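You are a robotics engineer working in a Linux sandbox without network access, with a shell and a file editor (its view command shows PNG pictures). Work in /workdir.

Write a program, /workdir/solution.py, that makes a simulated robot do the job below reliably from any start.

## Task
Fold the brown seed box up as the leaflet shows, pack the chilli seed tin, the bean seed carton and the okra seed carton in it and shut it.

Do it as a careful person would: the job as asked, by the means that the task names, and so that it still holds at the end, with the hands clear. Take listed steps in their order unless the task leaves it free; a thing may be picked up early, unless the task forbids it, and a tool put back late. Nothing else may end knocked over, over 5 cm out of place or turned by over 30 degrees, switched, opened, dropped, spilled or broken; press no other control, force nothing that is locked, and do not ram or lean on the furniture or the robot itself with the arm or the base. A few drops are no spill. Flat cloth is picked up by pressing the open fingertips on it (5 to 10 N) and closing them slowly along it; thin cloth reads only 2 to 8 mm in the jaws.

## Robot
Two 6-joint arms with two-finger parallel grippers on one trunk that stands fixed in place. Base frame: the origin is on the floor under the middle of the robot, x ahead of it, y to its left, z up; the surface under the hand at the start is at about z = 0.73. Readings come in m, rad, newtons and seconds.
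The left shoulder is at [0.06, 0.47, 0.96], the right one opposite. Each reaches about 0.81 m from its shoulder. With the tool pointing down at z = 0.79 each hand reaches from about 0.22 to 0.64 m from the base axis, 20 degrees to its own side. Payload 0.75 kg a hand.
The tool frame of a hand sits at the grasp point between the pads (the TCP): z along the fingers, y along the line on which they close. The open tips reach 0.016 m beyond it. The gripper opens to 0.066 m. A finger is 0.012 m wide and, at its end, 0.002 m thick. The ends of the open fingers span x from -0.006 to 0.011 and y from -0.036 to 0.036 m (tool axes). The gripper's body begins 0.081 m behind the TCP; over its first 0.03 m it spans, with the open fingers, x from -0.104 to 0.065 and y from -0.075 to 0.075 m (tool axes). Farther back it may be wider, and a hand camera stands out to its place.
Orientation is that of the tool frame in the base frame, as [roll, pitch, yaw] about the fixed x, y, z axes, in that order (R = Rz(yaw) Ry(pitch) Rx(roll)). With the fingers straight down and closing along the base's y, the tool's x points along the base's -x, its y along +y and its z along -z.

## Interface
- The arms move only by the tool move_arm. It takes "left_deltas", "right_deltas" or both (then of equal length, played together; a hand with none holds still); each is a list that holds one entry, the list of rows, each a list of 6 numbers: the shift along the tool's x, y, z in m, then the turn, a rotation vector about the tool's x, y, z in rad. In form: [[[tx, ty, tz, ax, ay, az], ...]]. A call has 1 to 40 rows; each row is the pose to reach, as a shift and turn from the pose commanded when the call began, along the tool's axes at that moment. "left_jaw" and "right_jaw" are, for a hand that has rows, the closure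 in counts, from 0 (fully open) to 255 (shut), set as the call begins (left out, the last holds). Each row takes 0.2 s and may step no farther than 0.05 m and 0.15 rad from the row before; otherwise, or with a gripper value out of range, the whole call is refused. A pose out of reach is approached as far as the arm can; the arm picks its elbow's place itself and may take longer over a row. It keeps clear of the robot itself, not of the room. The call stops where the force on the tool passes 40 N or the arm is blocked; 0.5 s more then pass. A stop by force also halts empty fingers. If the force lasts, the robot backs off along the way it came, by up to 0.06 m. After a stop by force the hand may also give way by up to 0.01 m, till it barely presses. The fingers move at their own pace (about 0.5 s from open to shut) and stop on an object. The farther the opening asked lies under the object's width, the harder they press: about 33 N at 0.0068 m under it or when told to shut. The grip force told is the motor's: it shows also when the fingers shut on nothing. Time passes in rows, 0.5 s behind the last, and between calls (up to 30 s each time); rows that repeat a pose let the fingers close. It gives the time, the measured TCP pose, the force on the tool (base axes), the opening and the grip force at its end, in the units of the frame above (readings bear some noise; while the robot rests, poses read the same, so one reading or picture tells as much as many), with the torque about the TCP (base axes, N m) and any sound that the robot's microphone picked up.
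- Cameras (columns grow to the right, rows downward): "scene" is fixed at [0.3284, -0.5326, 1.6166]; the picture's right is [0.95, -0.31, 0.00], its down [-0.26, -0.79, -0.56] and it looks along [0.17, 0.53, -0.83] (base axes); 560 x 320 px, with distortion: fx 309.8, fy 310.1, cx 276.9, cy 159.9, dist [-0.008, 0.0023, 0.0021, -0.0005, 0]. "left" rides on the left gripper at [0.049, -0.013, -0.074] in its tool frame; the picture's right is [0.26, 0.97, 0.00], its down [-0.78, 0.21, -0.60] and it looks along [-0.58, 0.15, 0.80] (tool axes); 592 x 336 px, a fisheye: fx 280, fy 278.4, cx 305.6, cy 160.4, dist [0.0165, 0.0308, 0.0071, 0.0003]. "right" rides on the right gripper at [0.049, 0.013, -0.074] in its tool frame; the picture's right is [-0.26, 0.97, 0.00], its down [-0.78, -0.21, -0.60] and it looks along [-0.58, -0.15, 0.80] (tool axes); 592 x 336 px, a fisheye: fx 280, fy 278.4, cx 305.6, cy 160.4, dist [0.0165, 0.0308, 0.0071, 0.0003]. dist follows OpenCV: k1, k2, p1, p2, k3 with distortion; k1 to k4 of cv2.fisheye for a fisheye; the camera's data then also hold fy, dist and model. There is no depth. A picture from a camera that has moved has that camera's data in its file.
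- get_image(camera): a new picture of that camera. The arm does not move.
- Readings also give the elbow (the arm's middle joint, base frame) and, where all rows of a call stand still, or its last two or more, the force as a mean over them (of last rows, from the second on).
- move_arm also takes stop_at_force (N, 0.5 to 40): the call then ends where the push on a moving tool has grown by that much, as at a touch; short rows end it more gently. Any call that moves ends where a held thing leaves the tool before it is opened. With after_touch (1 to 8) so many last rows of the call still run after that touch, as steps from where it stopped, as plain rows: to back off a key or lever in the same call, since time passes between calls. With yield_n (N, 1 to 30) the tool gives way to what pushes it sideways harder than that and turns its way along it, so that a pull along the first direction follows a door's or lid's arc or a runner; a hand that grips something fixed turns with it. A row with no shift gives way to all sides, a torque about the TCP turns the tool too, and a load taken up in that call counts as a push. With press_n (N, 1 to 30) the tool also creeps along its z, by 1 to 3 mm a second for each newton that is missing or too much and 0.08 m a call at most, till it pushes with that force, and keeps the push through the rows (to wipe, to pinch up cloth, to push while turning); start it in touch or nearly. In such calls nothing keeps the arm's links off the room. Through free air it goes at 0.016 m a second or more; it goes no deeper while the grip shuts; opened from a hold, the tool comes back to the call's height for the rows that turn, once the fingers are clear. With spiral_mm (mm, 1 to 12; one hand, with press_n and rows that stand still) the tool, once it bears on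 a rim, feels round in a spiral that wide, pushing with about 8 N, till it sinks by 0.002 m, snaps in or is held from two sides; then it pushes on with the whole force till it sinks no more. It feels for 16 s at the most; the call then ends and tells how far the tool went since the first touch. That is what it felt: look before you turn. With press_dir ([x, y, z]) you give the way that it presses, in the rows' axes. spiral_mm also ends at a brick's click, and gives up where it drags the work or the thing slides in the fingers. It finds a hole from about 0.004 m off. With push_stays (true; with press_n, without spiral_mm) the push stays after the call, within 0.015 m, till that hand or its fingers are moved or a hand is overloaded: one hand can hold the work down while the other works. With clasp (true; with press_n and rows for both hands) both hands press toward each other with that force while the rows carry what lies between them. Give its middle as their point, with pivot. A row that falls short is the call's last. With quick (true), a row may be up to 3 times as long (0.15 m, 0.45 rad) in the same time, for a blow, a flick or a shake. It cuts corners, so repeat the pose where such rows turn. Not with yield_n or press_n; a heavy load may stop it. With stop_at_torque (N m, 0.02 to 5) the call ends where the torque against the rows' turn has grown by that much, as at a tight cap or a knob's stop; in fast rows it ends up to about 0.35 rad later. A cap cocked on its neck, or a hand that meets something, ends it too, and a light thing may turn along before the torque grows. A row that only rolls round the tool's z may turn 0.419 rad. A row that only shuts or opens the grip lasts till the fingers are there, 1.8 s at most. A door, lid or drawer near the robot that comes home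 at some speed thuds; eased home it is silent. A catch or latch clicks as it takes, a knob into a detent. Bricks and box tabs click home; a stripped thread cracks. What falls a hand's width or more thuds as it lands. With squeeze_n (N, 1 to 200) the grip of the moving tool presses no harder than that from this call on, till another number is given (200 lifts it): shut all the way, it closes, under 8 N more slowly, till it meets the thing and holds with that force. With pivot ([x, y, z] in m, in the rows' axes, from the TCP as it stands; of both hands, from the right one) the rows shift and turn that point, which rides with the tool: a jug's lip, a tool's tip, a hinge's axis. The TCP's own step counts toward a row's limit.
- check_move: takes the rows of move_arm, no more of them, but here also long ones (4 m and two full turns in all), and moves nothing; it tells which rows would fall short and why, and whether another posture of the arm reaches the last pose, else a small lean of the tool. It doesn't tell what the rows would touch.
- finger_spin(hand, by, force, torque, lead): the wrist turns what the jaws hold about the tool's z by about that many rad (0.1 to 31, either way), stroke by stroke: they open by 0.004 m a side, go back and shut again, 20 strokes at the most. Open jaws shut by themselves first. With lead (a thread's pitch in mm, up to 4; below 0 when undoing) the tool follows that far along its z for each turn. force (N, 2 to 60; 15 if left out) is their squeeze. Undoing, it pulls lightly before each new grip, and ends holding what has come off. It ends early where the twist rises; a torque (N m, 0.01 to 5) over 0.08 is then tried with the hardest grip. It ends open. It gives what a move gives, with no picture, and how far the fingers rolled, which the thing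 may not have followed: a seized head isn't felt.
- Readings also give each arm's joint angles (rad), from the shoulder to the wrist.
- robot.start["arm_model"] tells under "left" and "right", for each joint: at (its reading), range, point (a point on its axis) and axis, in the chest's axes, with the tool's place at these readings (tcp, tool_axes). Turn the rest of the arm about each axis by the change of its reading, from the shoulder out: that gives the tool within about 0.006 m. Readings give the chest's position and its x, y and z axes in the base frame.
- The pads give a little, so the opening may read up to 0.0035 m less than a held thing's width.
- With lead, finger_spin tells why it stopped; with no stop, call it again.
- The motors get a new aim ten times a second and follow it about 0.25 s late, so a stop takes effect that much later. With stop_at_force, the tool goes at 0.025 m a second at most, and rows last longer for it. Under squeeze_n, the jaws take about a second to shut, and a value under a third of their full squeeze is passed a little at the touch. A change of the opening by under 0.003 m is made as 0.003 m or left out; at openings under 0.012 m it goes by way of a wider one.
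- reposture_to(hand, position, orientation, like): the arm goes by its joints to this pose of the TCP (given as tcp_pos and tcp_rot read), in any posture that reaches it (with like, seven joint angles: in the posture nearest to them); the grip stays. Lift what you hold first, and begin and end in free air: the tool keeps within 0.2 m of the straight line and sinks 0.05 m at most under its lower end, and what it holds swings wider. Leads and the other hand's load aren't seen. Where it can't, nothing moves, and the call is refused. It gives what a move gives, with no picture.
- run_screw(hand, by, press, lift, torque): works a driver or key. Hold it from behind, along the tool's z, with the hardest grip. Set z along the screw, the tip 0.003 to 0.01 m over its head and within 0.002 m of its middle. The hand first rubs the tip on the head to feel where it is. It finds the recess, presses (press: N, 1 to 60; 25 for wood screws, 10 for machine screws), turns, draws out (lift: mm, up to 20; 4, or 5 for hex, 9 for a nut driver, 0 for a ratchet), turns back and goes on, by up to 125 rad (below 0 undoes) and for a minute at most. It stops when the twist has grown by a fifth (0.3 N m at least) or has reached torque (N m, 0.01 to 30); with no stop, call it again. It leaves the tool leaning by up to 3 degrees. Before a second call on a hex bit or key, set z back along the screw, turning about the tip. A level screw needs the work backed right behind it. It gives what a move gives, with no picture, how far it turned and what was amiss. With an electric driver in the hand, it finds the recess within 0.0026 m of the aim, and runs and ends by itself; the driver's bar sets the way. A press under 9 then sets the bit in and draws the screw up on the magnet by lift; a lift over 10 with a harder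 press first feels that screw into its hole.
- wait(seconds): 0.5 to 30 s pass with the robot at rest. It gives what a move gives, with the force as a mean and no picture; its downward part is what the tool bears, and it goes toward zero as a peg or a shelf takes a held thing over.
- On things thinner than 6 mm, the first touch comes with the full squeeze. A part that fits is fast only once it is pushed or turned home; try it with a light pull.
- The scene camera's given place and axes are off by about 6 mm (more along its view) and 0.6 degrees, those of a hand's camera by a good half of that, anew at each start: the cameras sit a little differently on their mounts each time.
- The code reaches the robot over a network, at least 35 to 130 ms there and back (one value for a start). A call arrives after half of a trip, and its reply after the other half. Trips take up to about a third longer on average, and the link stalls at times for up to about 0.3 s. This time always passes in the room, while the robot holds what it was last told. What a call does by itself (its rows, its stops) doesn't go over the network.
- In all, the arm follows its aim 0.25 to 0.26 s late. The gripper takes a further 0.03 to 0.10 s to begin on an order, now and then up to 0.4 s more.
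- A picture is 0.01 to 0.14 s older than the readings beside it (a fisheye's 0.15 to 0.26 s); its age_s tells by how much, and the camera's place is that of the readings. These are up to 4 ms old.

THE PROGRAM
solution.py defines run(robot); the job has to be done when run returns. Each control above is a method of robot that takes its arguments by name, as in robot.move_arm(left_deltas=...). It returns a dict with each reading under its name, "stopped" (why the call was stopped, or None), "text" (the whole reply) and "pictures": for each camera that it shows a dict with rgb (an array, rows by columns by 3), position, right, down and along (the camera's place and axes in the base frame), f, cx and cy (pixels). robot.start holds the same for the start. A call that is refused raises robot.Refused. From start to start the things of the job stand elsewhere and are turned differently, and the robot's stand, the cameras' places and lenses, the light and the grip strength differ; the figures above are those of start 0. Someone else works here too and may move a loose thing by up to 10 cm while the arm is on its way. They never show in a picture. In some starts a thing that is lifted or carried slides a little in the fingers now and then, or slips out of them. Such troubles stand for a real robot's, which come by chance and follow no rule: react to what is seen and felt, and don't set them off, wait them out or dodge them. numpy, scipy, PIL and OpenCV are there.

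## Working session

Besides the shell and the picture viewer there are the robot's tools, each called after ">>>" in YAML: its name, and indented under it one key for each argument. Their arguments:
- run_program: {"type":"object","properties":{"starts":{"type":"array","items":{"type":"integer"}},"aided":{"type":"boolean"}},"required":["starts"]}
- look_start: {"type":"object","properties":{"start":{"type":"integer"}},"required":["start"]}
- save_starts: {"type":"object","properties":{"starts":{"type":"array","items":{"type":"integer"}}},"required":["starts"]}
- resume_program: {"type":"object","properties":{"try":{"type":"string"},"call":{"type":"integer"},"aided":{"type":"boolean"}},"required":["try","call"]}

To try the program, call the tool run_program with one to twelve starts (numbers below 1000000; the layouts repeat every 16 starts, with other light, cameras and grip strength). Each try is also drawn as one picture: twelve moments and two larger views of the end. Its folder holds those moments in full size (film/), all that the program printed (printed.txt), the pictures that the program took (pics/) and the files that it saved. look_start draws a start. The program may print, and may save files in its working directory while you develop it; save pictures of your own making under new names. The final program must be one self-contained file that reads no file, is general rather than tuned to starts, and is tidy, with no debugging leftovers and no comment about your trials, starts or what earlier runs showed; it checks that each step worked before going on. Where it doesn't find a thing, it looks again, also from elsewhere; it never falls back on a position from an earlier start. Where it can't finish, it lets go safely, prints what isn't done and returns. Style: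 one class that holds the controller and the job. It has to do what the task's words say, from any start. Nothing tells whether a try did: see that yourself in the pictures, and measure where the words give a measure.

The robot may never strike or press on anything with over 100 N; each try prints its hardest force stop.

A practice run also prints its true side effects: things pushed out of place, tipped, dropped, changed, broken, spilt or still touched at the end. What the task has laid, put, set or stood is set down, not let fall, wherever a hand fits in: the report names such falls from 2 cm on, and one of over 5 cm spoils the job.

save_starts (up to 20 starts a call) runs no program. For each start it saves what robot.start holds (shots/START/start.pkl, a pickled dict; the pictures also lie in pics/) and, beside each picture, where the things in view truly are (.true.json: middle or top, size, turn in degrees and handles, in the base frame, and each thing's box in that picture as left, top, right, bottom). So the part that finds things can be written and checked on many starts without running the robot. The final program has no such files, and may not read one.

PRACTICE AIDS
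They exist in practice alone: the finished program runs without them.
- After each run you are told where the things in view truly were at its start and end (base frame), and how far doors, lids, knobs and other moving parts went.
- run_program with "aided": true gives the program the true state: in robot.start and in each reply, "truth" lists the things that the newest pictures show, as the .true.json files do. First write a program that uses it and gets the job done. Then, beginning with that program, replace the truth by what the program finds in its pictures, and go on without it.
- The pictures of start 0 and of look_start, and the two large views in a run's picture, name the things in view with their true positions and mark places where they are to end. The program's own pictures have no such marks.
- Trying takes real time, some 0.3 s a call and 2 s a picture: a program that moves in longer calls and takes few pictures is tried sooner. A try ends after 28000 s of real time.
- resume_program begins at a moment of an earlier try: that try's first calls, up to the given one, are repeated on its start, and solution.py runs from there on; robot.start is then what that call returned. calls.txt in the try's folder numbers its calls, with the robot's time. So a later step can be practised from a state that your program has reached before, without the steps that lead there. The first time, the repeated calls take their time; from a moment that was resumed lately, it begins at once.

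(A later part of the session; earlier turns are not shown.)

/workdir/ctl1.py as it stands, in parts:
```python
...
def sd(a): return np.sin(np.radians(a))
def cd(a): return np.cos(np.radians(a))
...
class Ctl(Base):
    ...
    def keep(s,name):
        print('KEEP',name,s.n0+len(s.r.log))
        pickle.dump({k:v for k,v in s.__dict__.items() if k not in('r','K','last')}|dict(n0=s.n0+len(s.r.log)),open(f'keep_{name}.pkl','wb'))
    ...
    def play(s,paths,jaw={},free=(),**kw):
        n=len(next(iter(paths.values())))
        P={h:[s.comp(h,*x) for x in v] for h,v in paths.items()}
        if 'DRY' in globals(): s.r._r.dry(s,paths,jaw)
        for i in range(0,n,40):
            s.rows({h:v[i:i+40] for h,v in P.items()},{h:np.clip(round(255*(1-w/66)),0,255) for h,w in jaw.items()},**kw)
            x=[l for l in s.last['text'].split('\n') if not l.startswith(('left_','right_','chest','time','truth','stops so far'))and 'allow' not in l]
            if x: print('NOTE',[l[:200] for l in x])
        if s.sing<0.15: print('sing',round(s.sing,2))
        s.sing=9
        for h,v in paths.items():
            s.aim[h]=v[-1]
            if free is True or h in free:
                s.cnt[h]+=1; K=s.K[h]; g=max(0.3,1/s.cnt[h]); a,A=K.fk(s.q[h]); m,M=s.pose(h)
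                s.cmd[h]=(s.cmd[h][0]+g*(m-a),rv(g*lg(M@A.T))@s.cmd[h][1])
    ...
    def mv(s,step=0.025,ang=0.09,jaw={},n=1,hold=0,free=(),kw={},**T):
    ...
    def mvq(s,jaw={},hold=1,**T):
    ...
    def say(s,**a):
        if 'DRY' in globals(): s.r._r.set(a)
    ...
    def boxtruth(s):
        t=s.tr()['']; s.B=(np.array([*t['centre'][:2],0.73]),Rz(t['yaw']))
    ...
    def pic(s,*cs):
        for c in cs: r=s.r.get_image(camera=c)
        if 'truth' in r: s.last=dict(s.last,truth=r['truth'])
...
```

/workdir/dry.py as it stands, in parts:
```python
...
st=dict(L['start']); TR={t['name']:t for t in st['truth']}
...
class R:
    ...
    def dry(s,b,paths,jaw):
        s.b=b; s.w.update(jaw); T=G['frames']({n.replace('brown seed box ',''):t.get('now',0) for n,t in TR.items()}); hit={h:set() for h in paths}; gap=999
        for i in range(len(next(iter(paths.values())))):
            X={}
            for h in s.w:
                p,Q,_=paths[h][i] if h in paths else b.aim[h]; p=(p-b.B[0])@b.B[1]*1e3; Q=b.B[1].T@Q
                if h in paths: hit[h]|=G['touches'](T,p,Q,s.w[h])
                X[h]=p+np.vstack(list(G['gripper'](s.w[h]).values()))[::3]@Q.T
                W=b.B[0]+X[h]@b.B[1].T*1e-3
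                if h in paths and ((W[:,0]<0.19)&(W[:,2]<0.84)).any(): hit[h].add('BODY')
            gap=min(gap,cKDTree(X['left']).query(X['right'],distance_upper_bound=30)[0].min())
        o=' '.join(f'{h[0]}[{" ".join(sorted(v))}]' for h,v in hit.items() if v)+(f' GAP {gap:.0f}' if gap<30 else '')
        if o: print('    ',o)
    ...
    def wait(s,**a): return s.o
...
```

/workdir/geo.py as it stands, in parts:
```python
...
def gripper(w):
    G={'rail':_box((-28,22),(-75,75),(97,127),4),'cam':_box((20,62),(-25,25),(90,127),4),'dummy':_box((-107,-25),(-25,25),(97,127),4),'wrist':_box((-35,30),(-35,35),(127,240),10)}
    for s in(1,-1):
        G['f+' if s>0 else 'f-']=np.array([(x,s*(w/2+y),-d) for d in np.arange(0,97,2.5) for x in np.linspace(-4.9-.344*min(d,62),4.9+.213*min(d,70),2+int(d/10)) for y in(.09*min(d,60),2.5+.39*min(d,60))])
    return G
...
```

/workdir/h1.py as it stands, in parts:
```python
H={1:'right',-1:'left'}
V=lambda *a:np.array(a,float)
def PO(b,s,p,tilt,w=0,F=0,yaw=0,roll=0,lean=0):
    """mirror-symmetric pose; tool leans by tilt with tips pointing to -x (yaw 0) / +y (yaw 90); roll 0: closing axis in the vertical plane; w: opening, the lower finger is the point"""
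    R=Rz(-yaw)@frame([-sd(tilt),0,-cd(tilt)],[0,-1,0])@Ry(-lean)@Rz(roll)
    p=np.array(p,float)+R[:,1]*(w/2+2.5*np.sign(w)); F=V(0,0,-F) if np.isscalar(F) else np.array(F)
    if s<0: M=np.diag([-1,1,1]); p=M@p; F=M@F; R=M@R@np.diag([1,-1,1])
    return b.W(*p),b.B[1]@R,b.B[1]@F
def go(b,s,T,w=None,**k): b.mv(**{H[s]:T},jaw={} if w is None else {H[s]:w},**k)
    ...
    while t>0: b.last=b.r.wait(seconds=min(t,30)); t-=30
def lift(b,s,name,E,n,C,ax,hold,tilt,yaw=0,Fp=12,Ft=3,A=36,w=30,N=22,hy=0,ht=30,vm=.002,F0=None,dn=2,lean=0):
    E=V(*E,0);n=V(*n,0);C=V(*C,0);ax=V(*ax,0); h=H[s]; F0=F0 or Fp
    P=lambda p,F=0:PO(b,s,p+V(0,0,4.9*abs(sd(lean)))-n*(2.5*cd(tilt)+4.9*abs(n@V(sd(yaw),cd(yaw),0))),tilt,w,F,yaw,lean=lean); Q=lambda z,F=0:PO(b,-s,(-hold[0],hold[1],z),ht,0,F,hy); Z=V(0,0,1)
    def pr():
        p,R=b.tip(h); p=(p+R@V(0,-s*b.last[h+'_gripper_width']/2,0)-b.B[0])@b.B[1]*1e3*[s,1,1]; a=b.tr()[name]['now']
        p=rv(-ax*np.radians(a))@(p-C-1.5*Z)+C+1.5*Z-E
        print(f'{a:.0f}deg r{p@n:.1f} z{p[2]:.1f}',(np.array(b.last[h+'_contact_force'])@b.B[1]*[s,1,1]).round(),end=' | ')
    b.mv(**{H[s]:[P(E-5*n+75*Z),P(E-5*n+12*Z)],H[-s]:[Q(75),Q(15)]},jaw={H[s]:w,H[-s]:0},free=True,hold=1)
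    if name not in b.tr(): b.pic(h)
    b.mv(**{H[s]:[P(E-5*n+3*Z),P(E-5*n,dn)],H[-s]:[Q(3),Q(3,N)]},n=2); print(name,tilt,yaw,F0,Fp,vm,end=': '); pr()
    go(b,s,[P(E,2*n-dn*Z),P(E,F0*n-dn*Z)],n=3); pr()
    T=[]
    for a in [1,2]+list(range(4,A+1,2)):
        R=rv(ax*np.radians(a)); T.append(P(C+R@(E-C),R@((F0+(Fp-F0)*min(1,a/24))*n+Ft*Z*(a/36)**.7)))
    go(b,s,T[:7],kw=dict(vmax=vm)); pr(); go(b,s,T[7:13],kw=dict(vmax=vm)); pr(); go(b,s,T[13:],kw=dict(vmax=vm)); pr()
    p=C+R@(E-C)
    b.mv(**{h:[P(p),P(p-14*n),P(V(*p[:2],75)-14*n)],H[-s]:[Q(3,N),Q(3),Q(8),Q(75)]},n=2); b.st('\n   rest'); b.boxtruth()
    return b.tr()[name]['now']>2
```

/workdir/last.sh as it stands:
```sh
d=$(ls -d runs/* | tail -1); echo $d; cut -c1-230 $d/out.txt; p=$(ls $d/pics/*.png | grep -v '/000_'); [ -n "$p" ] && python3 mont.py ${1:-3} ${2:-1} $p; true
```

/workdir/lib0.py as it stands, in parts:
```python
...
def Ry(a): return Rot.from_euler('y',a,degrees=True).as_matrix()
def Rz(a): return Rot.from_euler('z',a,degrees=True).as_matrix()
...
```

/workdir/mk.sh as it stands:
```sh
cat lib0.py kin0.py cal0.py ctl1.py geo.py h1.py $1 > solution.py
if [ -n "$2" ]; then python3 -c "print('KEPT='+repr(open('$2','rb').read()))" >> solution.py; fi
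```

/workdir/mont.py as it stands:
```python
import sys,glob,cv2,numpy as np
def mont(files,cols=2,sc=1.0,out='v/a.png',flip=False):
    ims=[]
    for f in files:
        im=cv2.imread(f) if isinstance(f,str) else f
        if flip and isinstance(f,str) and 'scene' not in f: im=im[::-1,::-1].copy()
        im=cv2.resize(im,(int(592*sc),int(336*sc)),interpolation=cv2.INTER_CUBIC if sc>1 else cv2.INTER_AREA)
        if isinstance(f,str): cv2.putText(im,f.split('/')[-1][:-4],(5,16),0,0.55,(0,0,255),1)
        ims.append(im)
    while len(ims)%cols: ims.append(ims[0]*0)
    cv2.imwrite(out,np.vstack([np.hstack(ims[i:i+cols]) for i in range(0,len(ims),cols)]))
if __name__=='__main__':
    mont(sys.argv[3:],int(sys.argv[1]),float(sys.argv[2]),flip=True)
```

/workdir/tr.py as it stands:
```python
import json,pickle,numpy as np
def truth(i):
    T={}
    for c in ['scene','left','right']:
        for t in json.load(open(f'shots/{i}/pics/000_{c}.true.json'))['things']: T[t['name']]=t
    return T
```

```bash
cd /workdir && sh last.sh 2 0.8
```

```text
runs/021_start14
NOTE ['stopped in row 9 (right hand): the force on the tool passed its limit at 40 N (the readings are from after the stop); the commanded pose is now the measured one']
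ear #39 | r 85.2,-97.9,13.6 e -9,-64,-3 F -4,5,-2 w46.6 | l -32.3,37.7,4.8 e -7,13,2 F -0,-0,-1 w0.0 | box -28,22,2 y-95 t0 iw=1 lbe=-1 lfe=-1 ls=81 rbe=-1 rfe=2 rlw=4 rs=87 wt=1
 rest #40 | box -34,28,2 y-94 t0 iw=1 lbe=-1 lfe=-1 ls=81 rbe=-1 rfe=1 rlw=4 rs=82 wt=1
ear #45 | r 119.9,67.1,25.6 e 26,34,9 F 3,26,-6 w48.5 | l -17.8,-41.6,3.8 e 7,-17,1 F -1,-10,19 w0.0 | box 9,-22,4 y-105 t2 bw=-8 fw=2 lbe=-1 lfe=-1 ls=81 l=6 rbe=29 rfe=1 rlw=4 rs=107
 rest #46 | box -8,-9,37 y-97 t20 bw=-1 fw=1 lbe=-1 lfe=-1 ls=81 rbe=34 rfe=-1 rlw=4 rs=88
ear #51 | l -93.5,-31.3,21.3 e 0,2,5 F -5,-7,4 w50.6 | r 31.9,29.9,2.4 e 7,5,-1 F 5,2,14 w0.0 | box -27,-15,1 y-98 t0 lbe=-1 lfe=-1 ls=96 rbe=16 rfe=-1 rlw=4 rs=71
 rest #52 | box -12,-26,2 y-89 t0 iw=1 lbe=-1 lfe=-1 ls=82 rbe=16 rfe=-1 rlw=4 rs=71
ear #57 | l -96.0,35.0,22.9 e -2,1,6 F 4,8,-4 w50.2 | r 27.2,-27.6,2.4 e 2,-3,-1 F -1,1,16 w0.0 | box 1,-2,1 y-89 t0 fw=1 iw=1 lbe=-1 lfe=-1 llw=2 ls=129 rbe=16 rfe=-1 rlw=4 rs=71
 rest #58 | box 20,5,2 y-96 t0 iw=1 lbe=-1 lfe=-1 llw=2 ls=82 rbe=16 rfe=-1 rlw=4 rs=71
KEEP a 58
NOTE ["right hand out of reach, approached as far as the arm can: row 2 (row 2: the arm would meet the robot's body; short by 0.006 m and 0.0 rad)"]
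front wall 12 0 8 10 0.002: 0deg r-4.4 z12.4 [1. 0. 5.] | 0deg r10.2 z15.4 [ 8. -2.  5.] | 0deg r17.8 z37.0 [-3.  0. -7.] | 0deg r18.3 z52.1 [ 1. -1. -8.] | 0deg r18.9 z64.7 [ 2. -2. -8.] | 
   rest #65 | box -1,4,2 y-97 t0 iw=1 lbe=-1 lfe=-1 llw=2 ls=82 rbe=16 rfe=1 rlw=4 rs=71
KEEP b 67
0 0.17 0.835 right hand would fall short: row 10, 11, 12, 13, 14, 15, 16, 17, 18, 19, 20, 21, 22, 23, 24, 25, 26, | 0 0.19 0.815  | 0 0.21 0.75  | 0 0.23 0.75  | 0 0.25 None  | 0 0.27 None  | 0 0.29 None  | 
90 0.17 0.835 right hand would fall short: row 10, 11, 12, 13, 14, 15, 16, 17, 18, 19, 20, 21, 22, 23, 24, 25, 26, | 90 0.19 0.835  | 90 0.21 0.8  | 90 0.23 0.745  | 90 0.25 0.745  | 90 0.27 None  | 90 0.29 None  | 
180 0.17 0.835 right hand would fall short: row 10, 11, 12, 13, 14, 15, 16, 17, 18, 19, 20, 21, 22, 23, 24, 25, 26, | 180 0.19 0.805  | 180 0.21 0.735  | 180 0.23 0.725  | 180 0.25 0.725  | 180 0.27 0.725  | 180 0.29 None  | 
```

```bash
cd /workdir && sed -i "s/(-25,25),(90,127),4)/(-25,25),(78,127),4)/; s/'rail':_box((-28,22),(-75,75),(97,127),4)/'rail':_box((-28,22),(-62,62),(97,127),4),'mount':_box((-28,22),(-42-w\/2,42+w\/2),(82,100),4)/" geo.py && sed -i 's/W\[:,0\]<0.19)&(W\[:,2\]<0.84)/W[:,0]<0.182)\&(W[:,2]<0.822)/' dry.py && cat > e8.py <<'E'
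def ear(b,s,e):
    h=H[s]
    def P(a,z,t,w,r=42):
        d=V(-sd(a),e*cd(a),0); n=V(-cd(a),-e*sd(a),0)
        return PO(b,s,V(91.5+z*.14,68*e,z)+r*d-n*(1.5+5*abs(sd(a))+2.5*max(0,cd(a))),t,w)
    Q=lambda z,F=0:PO(b,-s,(35,-25*e,z),22,0,F,0)
    b.mv(**{h:[P(-35,85,30,0),P(-35,13,30,0)],H[-s]:[Q(75),Q(15)]},jaw={h:0,H[-s]:0},free=True,hold=1)
    go(b,-s,[Q(3),Q(3,14)],n=2)
    go(b,s,[P(a,13+max(a,0)/12,30,0) for a in (-15,0,15,30)]); b.st('30',h)
    go(b,s,[P(a,13+max(a,0)/12,30,0) for a in (45,60,75)]); b.st('75',h)
    go(b,s,[P(a,20,30,0) for a in (90,105)]); b.st('105',h); wait(b,3)
    b.say(**{h[0]+'bf'[e<0]+'e':60})
    go(b,s,[P(a,20,30,0) for a in (80,55,30)]); b.st('back',h)
    go(b,s,[P(30,30,8,-66)]*4+[P(a,32,8,-66) for a in (50,70,90,110)],66); b.st('110',h)
    go(b,s,[P(a,32,8,-50) for a in (120,130)],50); b.st('130',h)
    go(b,s,PO(b,s,(84,31*e,32),8),26,n=2); wait(b,4); b.pic(h); b.st('ear',h,H[-s]); b.say(**{h[0]+'bf'[e<0]+'e':90})
    b.mv(**{h:[PO(b,s,(80,35*e,32),8),PO(b,s,(80,35*e,50),8),PO(b,s,(80,35*e,85),8)],H[-s]:[Q(3,14),Q(3,14),Q(3,14),Q(3),Q(8),Q(75)]},n=2,jaw={h:45}); b.st(' rest'); b.boxtruth()
def ear2(b,s,e,A=150):
    h=H[s]
    def P(a,z): return PO(b,s,V(91.5,68*e,1.5)+Ry(9)@V(-40*sd(a),40*e*cd(a),z),9,roll=(180+a if e<0 else -a))
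    Q=lambda z,F=0:PO(b,-s,(50,160 if e<0 else -100,z),30,0,F,0)
    b.mvq(**{h:P(0,85)[:2],H[-s]:Q(85)[:2]},jaw={h:25,H[-s]:0})
    b.mv(**{h:P(0,28),H[-s]:Q(15)},free=True,hold=1)
    b.mv(**{h:P(0,28),H[-s]:[Q(3),Q(3,14)]},n=2,jaw={h:0})
    for a0 in (0,50,100): go(b,s,[P(a,28) for a in range(a0+10,a0+51,10)],ang=.2); b.st(a0+50,h,H[-s])
    wait(b,4); b.pic(h); b.st('ear',h,H[-s]); b.say(**{h[0]+'bf'[e<0]+'e':90})
    b.mv(**{h:[P(130,28),P(110,30),P(100,55),P(100,85)],H[-s]:[Q(3,14),Q(3,14),Q(3,14),Q(3),Q(8),Q(85)]},n=2,jaw={h:20}); b.st(' rest'); b.boxtruth()
def exp(b):
    b.boxtruth()
    for e in (-1,1): ear(b,1,e)
    for e in (1,-1): ear2(b,-1,e)
    b.keep('a')
E
sh mk.sh e8.py runs/020_start14/keep_b.pkl; time python3 dry.py runs/020_start14 | uniq | tr '\n' ' '
```

```text
     l[f+:b f-:b]      r[f+:rfe f-:rfe] -- 30      r[f-:rfe] -- 75 -- 105      r[f+:rfe f-:rfe] -- back      r[f+:rfe] -- 110 -- 130      r[f-:rs] -- ear      l[f+:b f-:b] --  rest      l[f+:b f-:b]      r[f+:rbe f-:rbe] -- 30      r[f-:rbe] -- 75 -- 105      r[f+:rbe f-:rbe] -- back      r[f+:rbe] -- 110 -- 130      r[f-:rs] -- ear      l[f+:b f-:b] --  rest      l[f+:lbe f-:lbe] r[f+:fw f-:fw]      l[f+:lbe] -- 50 -- 100 -- 150 -- ear      l[f+:lbe f-:ls] r[f+:fw f-:fw] --  rest       GAP 3      l[f+:lfe f-:lfe] r[f+:l f-:l]      l[f-:lfe] -- 50 -- 100 -- 150 -- ear      l[f+:ls f-:lfe] r[f+:l f-:l] --  rest KEEP a 78  
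real	0m2.274s
user	0m2.150s
sys	0m0.106s
```

```bash
cd /workdir && python3 - <<'E'
s=open('e8.py').read()
s=s.replace("    b.mvq(**{h:P(0,85)[:2],H[-s]:Q(85)[:2]},jaw={h:25,H[-s]:0})\n","    b.mvq(**{h:P(0,85)[:2],H[-s]:PO(b,-s,(160,0,90),30)[:2]},jaw={h:25,H[-s]:0}); go(b,-s,Q(85))\n")
open('e8.py','w').write(s)
E
sh mk.sh e8.py runs/020_start14/keep_b.pkl; python3 dry.py runs/020_start14 | grep -E 'GAP|BODY|rror|sing'
```

```text
(no output)
```

>>> resume_program:
  try: "runs/020_start14"
  call: 77
  aided: true

```text
start 14: the program ran to its end; ended at 396 s after 46 calls; force stops 1, the hardest at 40 N; side effects: none; picture: runs/022_start14/film.png
truly, at the start (base frame, m): brown seed box middle [0.358, -0.017, 0.731], turned -88.0 degrees; chilli seed tin middle [0.395, 0.308, 0.74], turned -80.0 degrees; brown seed box inside top [0.359, -0.017, 0.733], turned -88.0 degrees; bean seed carton middle [0.352, -0.334, 0.74], turned -68.0 degrees; okra seed carton middle [0.45, -0.311, 0.74], turned -93.0 degrees; brown seed box left front ear middle [0.257, 0.096, 0.731], turned to -0.0 degrees (shut 90.0, open 0.0); brown seed box front wall middle [0.262, -0.02, 0.731], turned to -0.0 degrees (shut 90.0, open 0.0); brown seed box left side middle [0.354, 0.099, 0.731], turned to 0.0 degrees (shut 90.0, open 0.0); brown seed box wall top middle [0.234, -0.021, 0.731], turned to -0.0 degrees (shut 90.0, open 0.0); brown seed box inner wall middle [0.208, -0.021, 0.731], turned to -0.0 degrees (shut 90.0, open 0.0); brown seed box left back ear middle [0.449, 0.101, 0.731], turned to 0.0 degrees (shut 90.0, open 0.0); brown seed box right side middle [0.361, -0.133, 0.731], turned to 0.0 degrees (shut 90.0, open 0.0); brown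 seed box back wall middle [0.453, -0.014, 0.731], turned to -0.0 degrees (shut 90.0, open 0.0); brown seed box right front ear middle [0.264, -0.135, 0.731], turned to -0.0 degrees (shut 90.0, open 0.0); brown seed box right back ear middle [0.456, -0.13, 0.731], turned to 0.0 degrees (shut 90.0, open 0.0); brown seed box left lid wing middle [0.544, 0.093, 0.731], turned to 0.0 degrees (shut 90.0, open 0.0)
truly, at the end (base frame, m): brown seed box middle [0.398, 0.01, 0.732], turned -94.0 degrees; chilli seed tin middle [0.395, 0.308, 0.74], turned -80.0 degrees; brown seed box inside top [0.399, 0.01, 0.733], turned -94.0 degrees; bean seed carton middle [0.352, -0.334, 0.74], turned -68.0 degrees; okra seed carton middle [0.45, -0.311, 0.74], turned -93.0 degrees; brown seed box left front ear middle [0.332, 0.083, 0.761], turned to 86.5 degrees (shut 90.0, open 0.0); brown seed box left side middle [0.404, 0.107, 0.755], turned to 77.2 degrees (shut 90.0, open 0.0); brown seed box right lid wing middle [0.579, -0.107, 0.733], turned to 3.7 degrees (shut 90.0, open 0.0); brown seed box right back ear middle [0.462, -0.067, 0.763], turned to 86.5 degrees (shut 90.0, open 0.0); brown seed box lid middle [0.583, -0.002, 0.731], turned to 0.5 degrees (shut 90.0, open 0.0); brown seed box back wall middle [0.493, 0.004, 0.732], turned to -0.7 degrees (shut 90.0, open 0.0); brown seed box front wall middle [0.302, 0.017, 0.732], turned to 0.3 degrees (shut 90.0, open 0.0); brown seed box wall top middle [0.275, 0.018, 0.732], turned to 1.2 degrees (shut 90.0, open 0.0); brown seed box left back ear middle [0.472, 0.076, 0.761], turned to 86.6 degrees (shut 90.0, open 0.0); brown seed box inner wall middle [0.248, 0.02, 0.732], turned to 0.1 degrees (shut 90.0, open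 0.0); brown seed box lid flap middle [0.669, -0.008, 0.732], turned to 0.0 degrees (shut 90.0, open 0.0)
truly, parts that move: brown seed box left front ear turns from 90 (shut) to 0 (open) degrees: -0 at the start, -1.1 to 150 on the way, 86.5 at the end; brown seed box front wall turns from 90 (shut) to 0 (open) degrees: -0 at the start, -3.7 to 0.7 on the way, 0.3 at the end; brown seed box left side turns from 90 (shut) to 0 (open) degrees: 0 at the start, 0 to 81.6 on the way, 77.2 at the end; brown seed box wall top turns from 90 (shut) to 0 (open) degrees: -0 at the start, -0.1 to 2.8 on the way, 1.2 at the end; brown seed box inner wall turns from 90 (shut) to 0 (open) degrees: -0 at the start, -0 to 0.1 on the way, 0.1 at the end; brown seed box left back ear turns from 90 (shut) to 0 (open) degrees: 0 at the start, -1 to 150 on the way, 86.6 at the end; brown seed box right side turns from 90 (shut) to 0 (open) degrees: 0 at the start, 0 to 97.9 on the way, 73 at the end; brown seed box back wall turns from 90 (shut) to 0 (open) degrees: -0 at the start, -2.9 to 0.9 on the way, -0.7 at the end
```

```bash
cd /workdir && sh last.sh 2 0.8
```

```text
runs/022_start14
30 #37 | r 80.0,-108.0,13.4 e 2,-0,-2 F 9,-6,5 w0.0 | box 0,0,1 y-88 t0 lbe=-1 lfe=-1 ls=82 rbe=-1 rfe=22 rlw=4 rs=90
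75 #38 | r 59.8,-97.3,15.1 e 4,-12,-4 F 23,-22,14 w0.0 | box -7,7,3 y-90 t1 bw=1 fw=-4 lbe=-1 lfe=-1 ls=82 rbe=-1 rfe=35 rlw=4 rs=98 wt=3
NOTE ['stopped in row 2 (right hand): the force on the tool passed its limit at 40 N (the readings are from after the stop); the commanded pose is now the measured one']
105 #39 | r 54.8,-83.7,14.9 e 3,-20,-5 F -3,6,-1 w0.0 | box -13,20,3 y-89 t1 bw=1 fw=-4 lbe=-1 lfe=-1 ls=82 rbe=-1 rfe=37 rlw=4 rs=97 wt=3
back #41 | r 74.8,-107.1,29.0 e -4,0,9 F -8,6,-8 w0.0 | box -25,27,2 y-92 t0 fw=-1 lbe=-1 lfe=-1 ls=81 rbe=-1 rfe=17 rlw=4 rs=82 wt=1
110 #42 | r 86.2,-61.1,34.2 e -3,-2,7 F 10,-7,3 w65.7 | box -33,47,2 y-91 t0 lbe=-1 lfe=-1 ls=81 rbe=-1 rfe=19 rlw=4 rs=82 wt=1
130 #43 | r 83.8,-46.1,36.1 e -4,-1,8 F 9,-9,3 w49.8 | box -34,48,1 y-91 t0 lbe=-1 lfe=-1 ls=81 rbe=-1 rfe=17 rlw=4 rs=82 wt=1
ear #46 | r 80.5,-30.5,39.7 e -4,0,8 F 7,-6,3 w25.8 | l -45.2,40.0,3.4 e -10,15,0 F -1,1,-0 w0.0 | box -34,48,2 y-91 t0 lbe=-1 lfe=-1 ls=81 rbe=-1 rfe=17 rlw=4 rs=82 wt=1
 rest #47 | box -35,44,2 y-92 t0 lbe=-1 lfe=-1 ls=81 rbe=-1 rfe=17 rlw=4 rs=82 wt=1
30 #50 | r 77.4,108.8,22.6 e -1,1,7 F 14,-16,4 w0.0 | box 0,0,1 y-92 t0 lbe=-1 lfe=-1 ls=81 rbe=30 rfe=17 rlw=4 rs=87 wt=1
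75 #51 | r 54.9,86.5,24.5 e -1,1,5 F -13,17,-7 w0.0 | box 0,-1,1 y-92 t0 lbe=-1 lfe=-1 ls=81 rbe=81 rfe=17 rlw=4 rs=90 wt=1
105 #52 | r 50.4,66.9,30.4 e -2,4,10 F -11,16,-5 w0.0 | box 1,-3,1 y-94 t0 lbe=-1 lfe=-1 ls=81 rbe=117 rfe=17 rlw=4 rs=92 wt=1
back #54 | r 75.7,106.5,32.3 e -3,-1,12 F 0,-0,-3 w0.0 | box 1,-3,1 y-94 t0 lbe=-1 lfe=-1 ls=81 rbe=66 rfe=17 rlw=4 rs=82 wt=1
110 #55 | r 88.4,60.8,32.5 e -1,1,5 F -15,16,-7 w65.9 | box 1,-3,1 y-94 t0 lbe=-1 lfe=-1 ls=81 rbe=107 rfe=17 rlw=4 rs=83 wt=1
130 #56 | r 86.1,46.2,34.1 e -1,1,6 F -16,15,-5 w50.0 | box 1,-3,1 y-94 t0 lbe=-1 lfe=-1 ls=81 rbe=125 rfe=17 rlw=4 rs=80 wt=1
ear #59 | r 84.1,32.0,38.3 e 0,1,6 F -9,8,-5 w26.2 | l -33.1,-28.2,2.3 e 2,-3,-1 F 0,1,11 w0.0 | box 1,-3,1 y-94 t0 lbe=-1 lfe=-1 ls=81 rbe=150 rfe=17 rlw=4 rs=87 wt=1
 rest #60 | box 1,-3,2 y-94 t0 lbe=-1 lfe=-1 ls=81 rbe=87 rfe=17 rlw=4 rs=82 wt=1
50 #65 | l -61.6,95.0,40.6 e 4,1,7 F 15,20,-3 w1.9 | r 48.8,-102.1,2.5 e -1,-2,-0 F -3,2,13 w0.0 | box 5,-2,2 y-94 t0 lbe=49 lfe=-1 ls=80 rbe=87 rfe=7 rlw=4 rs=74 wt=1
100 #66 | l -52.7,62.0,41.8 e 4,1,6 F 13,18,-4 w1.9 | r 48.9,-102.2,2.5 e -1,-2,-0 F -2,1,13 w0.0 | box 5,-2,2 y-94 t0 lbe=100 lfe=-1 ls=81 rbe=87 rfe=7 rlw=4 rs=74 wt=1
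150 #67 | l -71.7,33.3,39.5 e 4,-0,7 F 11,15,-4 w1.9 | r 48.9,-102.3,2.5 e -1,-2,-0 F -3,1,12 w0.0 | box 5,-2,2 y-94 t1 bw=-1 lbe=150 lfe=-1 ls=82 rbe=87 rfe=8 rlw=4 rs=73 wt=1
ear #69 | l -72.2,33.1,39.8 e 4,-0,7 F 10,11,-4 w1.9 | r 49.0,-102.3,2.5 e -1,-2,-0 F -1,1,13 w0.0 | box 5,-2,2 y-94 t1 bw=-1 fw=1 lbe=150 lfe=-1 ls=81 rbe=87 rfe=8 rlw=4 rs=73 wt=1
 rest #70 | box 5,-2,2 y-94 t0 lbe=87 lfe=-1 ls=77 rbe=86 rfe=12 rlw=4 rs=73 wt=1
50 #75 | l -63.5,-94.5,35.6 e 2,-1,2 F -7,-6,2 w1.9 | r 51.6,158.7,2.5 e 2,-1,-1 F 6,-6,14 w0.0 | box 2,1,2 y-94 t0 bw=-2 lbe=87 lfe=48 ls=80 l=1 rbe=86 rfe=12 rlw=4 rs=73 wt=1
100 #76 | l -54.0,-59.7,38.9 e 3,1,4 F -7,-8,2 w1.9 | r 51.5,158.7,2.5 e 1,-1,-1 F 4,-5,15 w0.0 | box 2,1,3 y-94 t0 bw=-2 lbe=87 lfe=99 ls=80 l=2 rbe=86 rfe=12 rlw=4 rs=73 wt=1
150 #77 | l -74.1,-30.9,35.4 e 2,2,3 F 4,5,-1 w1.9 | r 51.4,158.3,2.5 e 1,-2,-0 F 2,-3,15 w0.0 | box 2,0,3 y-94 t0 bw=-3 lbe=87 lfe=149 ls=79 l=2 rbe=86 rfe=12 rlw=4 rs=73 wt=1
ear #79 | l -74.5,-30.9,34.8 e 2,2,3 F 5,5,0 w1.9 | r 51.3,158.1,2.5 e 1,-2,-1 F 2,-2,15 w0.0 | box 2,0,3 y-94 t1 bw=-3 lbe=87 lfe=150 ls=79 l=2 rbe=86 rfe=12 rlw=4 rs=73 wt=1
 rest #80 | box 2,1,2 y-94 t0 bw=-1 lbe=87 lfe=86 ls=77 rbe=86 rfe=12 rlw=4 rs=73 wt=1
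KEEP a 80
```

```bash
cd /workdir && python3 - <<'E'
s=open('ctl1.py').read()
s=s.replace("            if x: print('NOTE',[l[:200] for l in x])","            if x: print('NOTE',[l[:200] for l in x]); s.cnt={h:0 for h in s.cmd}; free=()\n            if x and getattr(s,'strict',1): s.st('abort','left','right'); s.pic('left','right'); raise SystemError")
open('ctl1.py','w').write(s)
s=open('e8.py').read()
s=s[s.index('def ear2'):s.index('def exp')].replace('def ear2','def ear')
s=s.replace("    for a0 in (0,50,100): go(b,s,[P(a,28) for a in range(a0+10,a0+51,10)],ang=.2); b.st(a0+50,h,H[-s])\n","    go(b,s,[P(a,28) for a in np.linspace(0,A,20)],ang=.2)\n").replace(" b.pic(h); b.st('ear',h,H[-s]);","")
s=s.replace("[P(130,28),P(110,30),P(100,55),P(100,85)]","[P(130,28),P(110,30),P(100,55),P(100,85)]").replace("    b.mv(**{h:[P(130,28)","    go(b,s,[P(130,28),P(110,28),P(95,28)],ang=.14)\n    b.mv(**{h:[P(95,28)").replace("P(110,30),P(100,55),P(100,85)","P(95,30),P(95,55),P(95,85)")
open('h1.py','a').write(s)
E
cat > e8.py <<'E'
def exp(b):
    b.boxtruth()
    for e in (-1,1):
        for s in H: ear(b,s,e)
    b.keep('a')
    b.mvq(right=PO(b,1,(120,-100,90),12)[:2],left=PO(b,-1,(120,0,90),22)[:2])
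    lift(b,1,'front wall',(88.2,-145),(-1,0),(0,-78),(-1,0),(-10,-45),12,lean=-25,F0=8,Fp=10,Ft=3,A=36,ht=22)
    b.pic('right','left')
    b.keep('b')
E
sh mk.sh e8.py runs/020_start14/keep_b.pkl; python3 dry.py runs/020_start14 | grep -E 'GAP|BODY|rror|sing|rail|cam|dummy|mount'
```

```text
      GAP 28
      GAP 27
     r[dummy:rs] l[f+:b f-:b] GAP 27
front wall 12 0 8 10 0.002: 0deg r-5.0 z2.6 [-5.  8. -7.] |      r[dummy:rs f-:iw] GAP 23
0deg r-0.0 z2.6 [-5.  8. -7.] |      r[dummy:rs f-:iw] GAP 21
0deg r-0.0 z16.5 [-5.  8. -7.] |       GAP 20
0deg r-0.0 z29.8 [-5.  8. -7.] |       GAP 20
0deg r-0.0 z42.0 [-5.  8. -7.] |      l[f+:b f-:b] GAP 20
```

```bash
cd /workdir && python3 - <<'E'
from tr import *
for i in range(16):
    T=truth(i); print(i,[(n,t['centre'],t.get('size'),t.get('yaw')) for n,t in T.items() if 'seed' not in n])
E
```

```text
0 []
1 []
2 []
3 []
4 []
5 []
6 []
7 []
8 [('blue cloth', [0.539, -0.489, 0.747], None, None)]
9 []
10 []
11 []
12 []
13 []
14 []
15 []
```

```bash
cd /workdir && python3 - <<'E'
s=open('h1.py').read()
s=s.replace("roll=0,lean=0):","roll=0,lean=0,flip=0,d=0):").replace("p=np.array(p,float)+R[:,1]*(w/2+2.5*np.sign(w));","p=np.array(p,float)+R[:,1]*(w/2+2.5*np.sign(w))+R[:,2]*d; R=R@Rz(180*flip);")
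s=s.replace("dn=2,lean=0):","dn=2,lean=0,flip=0):").replace("lean=lean); Q=","lean=lean,flip=flip); Q=")
open('h1.py','w').write(s)
E
cat > e8.py <<'E'
def exp(b):
    b.boxtruth()
    for e in (-1,1):
        for s in H: ear(b,s,e)
    b.keep('a')
    b.mvq(right=PO(b,1,(120,-100,90),12,flip=1)[:2],left=PO(b,-1,(120,0,90),22)[:2])
    lift(b,1,'front wall',(88.2,-145),(-1,0),(0,-78),(-1,0),(-15,-45),12,lean=-12,flip=1,F0=8,Fp=10,Ft=3,A=36,ht=22)
    b.pic('right','left')
    b.keep('b')
E
sh mk.sh e8.py runs/020_start14/keep_b.pkl; python3 dry.py runs/020_start14 | grep -E 'GAP|BODY|rror|sing|rail|cam|dummy|mount'
```

```text
      GAP 28
```

>>> resume_program:
  try: "runs/020_start14"
  call: 77
  aided: true

```text
start 14: the program ran to its end; ended at 428 s after 42 calls; force stops 0; side effects: none; picture: runs/023_start14/film.png
truly, at the start (base frame, m): brown seed box middle [0.358, -0.017, 0.731], turned -88.0 degrees; chilli seed tin middle [0.395, 0.308, 0.74], turned -80.0 degrees; brown seed box inside top [0.359, -0.017, 0.733], turned -88.0 degrees; bean seed carton middle [0.352, -0.334, 0.74], turned -68.0 degrees; okra seed carton middle [0.45, -0.311, 0.74], turned -93.0 degrees; brown seed box left front ear middle [0.257, 0.096, 0.731], turned to -0.0 degrees (shut 90.0, open 0.0); brown seed box front wall middle [0.262, -0.02, 0.731], turned to -0.0 degrees (shut 90.0, open 0.0); brown seed box left side middle [0.354, 0.099, 0.731], turned to 0.0 degrees (shut 90.0, open 0.0); brown seed box wall top middle [0.234, -0.021, 0.731], turned to -0.0 degrees (shut 90.0, open 0.0); brown seed box inner wall middle [0.208, -0.021, 0.731], turned to -0.0 degrees (shut 90.0, open 0.0); brown seed box left back ear middle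 [0.449, 0.101, 0.731], turned to 0.0 degrees (shut 90.0, open 0.0); brown seed box right side middle [0.361, -0.133, 0.731], turned to 0.0 degrees (shut 90.0, open 0.0); brown seed box back wall middle [0.453, -0.014, 0.731], turned to -0.0 degrees (shut 90.0, open 0.0); brown seed box right front ear middle [0.264, -0.135, 0.731], turned to -0.0 degrees (shut 90.0, open 0.0); brown seed box right back ear middle [0.456, -0.13, 0.731], turned to 0.0 degrees (shut 90.0, open 0.0); brown seed box left lid wing middle [0.544, 0.093, 0.731], turned to 0.0 degrees (shut 90.0, open 0.0)
truly, at the end (base frame, m): brown seed box middle [0.36, -0.02, 0.732], turned -89.0 degrees; chilli seed tin middle [0.395, 0.308, 0.74], turned -80.0 degrees; brown seed box inside top [0.361, -0.02, 0.733], turned -89.0 degrees; bean seed carton middle [0.352, -0.334, 0.74], turned -68.0 degrees; okra seed carton middle [0.45, -0.311, 0.74], turned -93.0 degrees; brown seed box left front ear middle [0.287, 0.046, 0.76], turned to 83.1 degrees (shut 90.0, open 0.0); brown seed box right front ear middle [0.291, -0.087, 0.76], turned to 86.6 degrees (shut 90.0, open 0.0); brown seed box front wall middle [0.264, -0.021, 0.732], turned to 0.3 degrees (shut 90.0, open 0.0); brown seed box left side middle [0.358, 0.076, 0.755], turned to 80.7 degrees (shut 90.0, open 0.0); brown seed box wall top middle [0.236, -0.022, 0.732], turned to 0.6 degrees (shut 90.0, open 0.0); brown seed box inner wall middle [0.21, -0.022, 0.733], turned to 1.0 degrees (shut 90.0, open 0.0); brown seed box left back ear middle [0.429, 0.05, 0.759], turned to 86.2 degrees (shut 90.0, open 0.0); brown seed box right side middle [0.361, -0.115, 0.755], turned to 81.4 degrees (shut 90.0, open 0.0); brown seed box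 right back ear middle [0.431, -0.087, 0.759], turned to 86.4 degrees (shut 90.0, open 0.0); brown seed box back wall middle [0.455, -0.018, 0.732], turned to -0.0 degrees (shut 90.0, open 0.0); brown seed box lid middle [0.546, -0.017, 0.731], turned to -0.0 degrees (shut 90.0, open 0.0)
truly, parts that move: brown seed box left front ear turns from 90 (shut) to 0 (open) degrees: -0 at the start, -1.1 to 150.1 on the way, 83.1 at the end; brown seed box front wall turns from 90 (shut) to 0 (open) degrees: -0 at the start, -0 to 9.2 on the way, 0.3 at the end; brown seed box left side turns from 90 (shut) to 0 (open) degrees: 0 at the start, 0 to 81.8 on the way, 80.7 at the end; brown seed box wall top turns from 90 (shut) to 0 (open) degrees: -0 at the start, -0.1 to 1.4 on the way, 0.6 at the end; brown seed box inner wall turns from 90 (shut) to 0 (open) degrees: -0 at the start, -0 to 1 on the way, 1 at the end; brown seed box left back ear turns from 90 (shut) to 0 (open) degrees: 0 at the start, -1 to 149.4 on the way, 86.2 at the end; brown seed box right side turns from 90 (shut) to 0 (open) degrees: 0 at the start, 0 to 82.2 on the way, 81.4 at the end; brown seed box back wall turns from 90 (shut) to 0 (open) degrees: -0 at the start, -2.4 to -0 on the way, -0 at the end
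```

```bash
cd /workdir && sh last.sh 2 1
```

```text
runs/023_start14
 rest #42 | box 0,0,2 y-88 t0 bw=-1 lbe=-1 lfe=-1 ls=82 l=1 rbe=-1 rfe=87 rlw=4 rs=80
 rest #50 | box -1,0,2 y-88 t0 bw=-1 lbe=-1 lfe=87 ls=80 l=1 rbe=-1 rfe=87 rlw=4 rs=80
 rest #58 | box 1,-0,2 y-88 t0 lbe=-1 lfe=87 ls=80 rbe=86 rfe=87 rlw=4 rs=82
 rest #66 | box 1,-0,2 y-89 t0 lbe=86 lfe=87 ls=81 rbe=86 rfe=87 rlw=4 rs=81
KEEP a 66
front wall 12 0 8 10 0.002: 0deg r23.8 z7.0 [ 3. -0. 12.] | 0deg r31.3 z7.2 [15. -3. 13.] | 9deg r33.6 z7.9 [ 11.  -6. -11.] | 0deg r45.5 z45.3 [ 1. -3. -8.] | 0deg r45.8 z57.3 [ 1. -2. -8.] | 
   rest #74 | box 0,1,2 y-89 t0 iw=1 lbe=86 lfe=83 ls=81 rbe=86 rfe=87 rlw=4 rs=81
KEEP b 76
```

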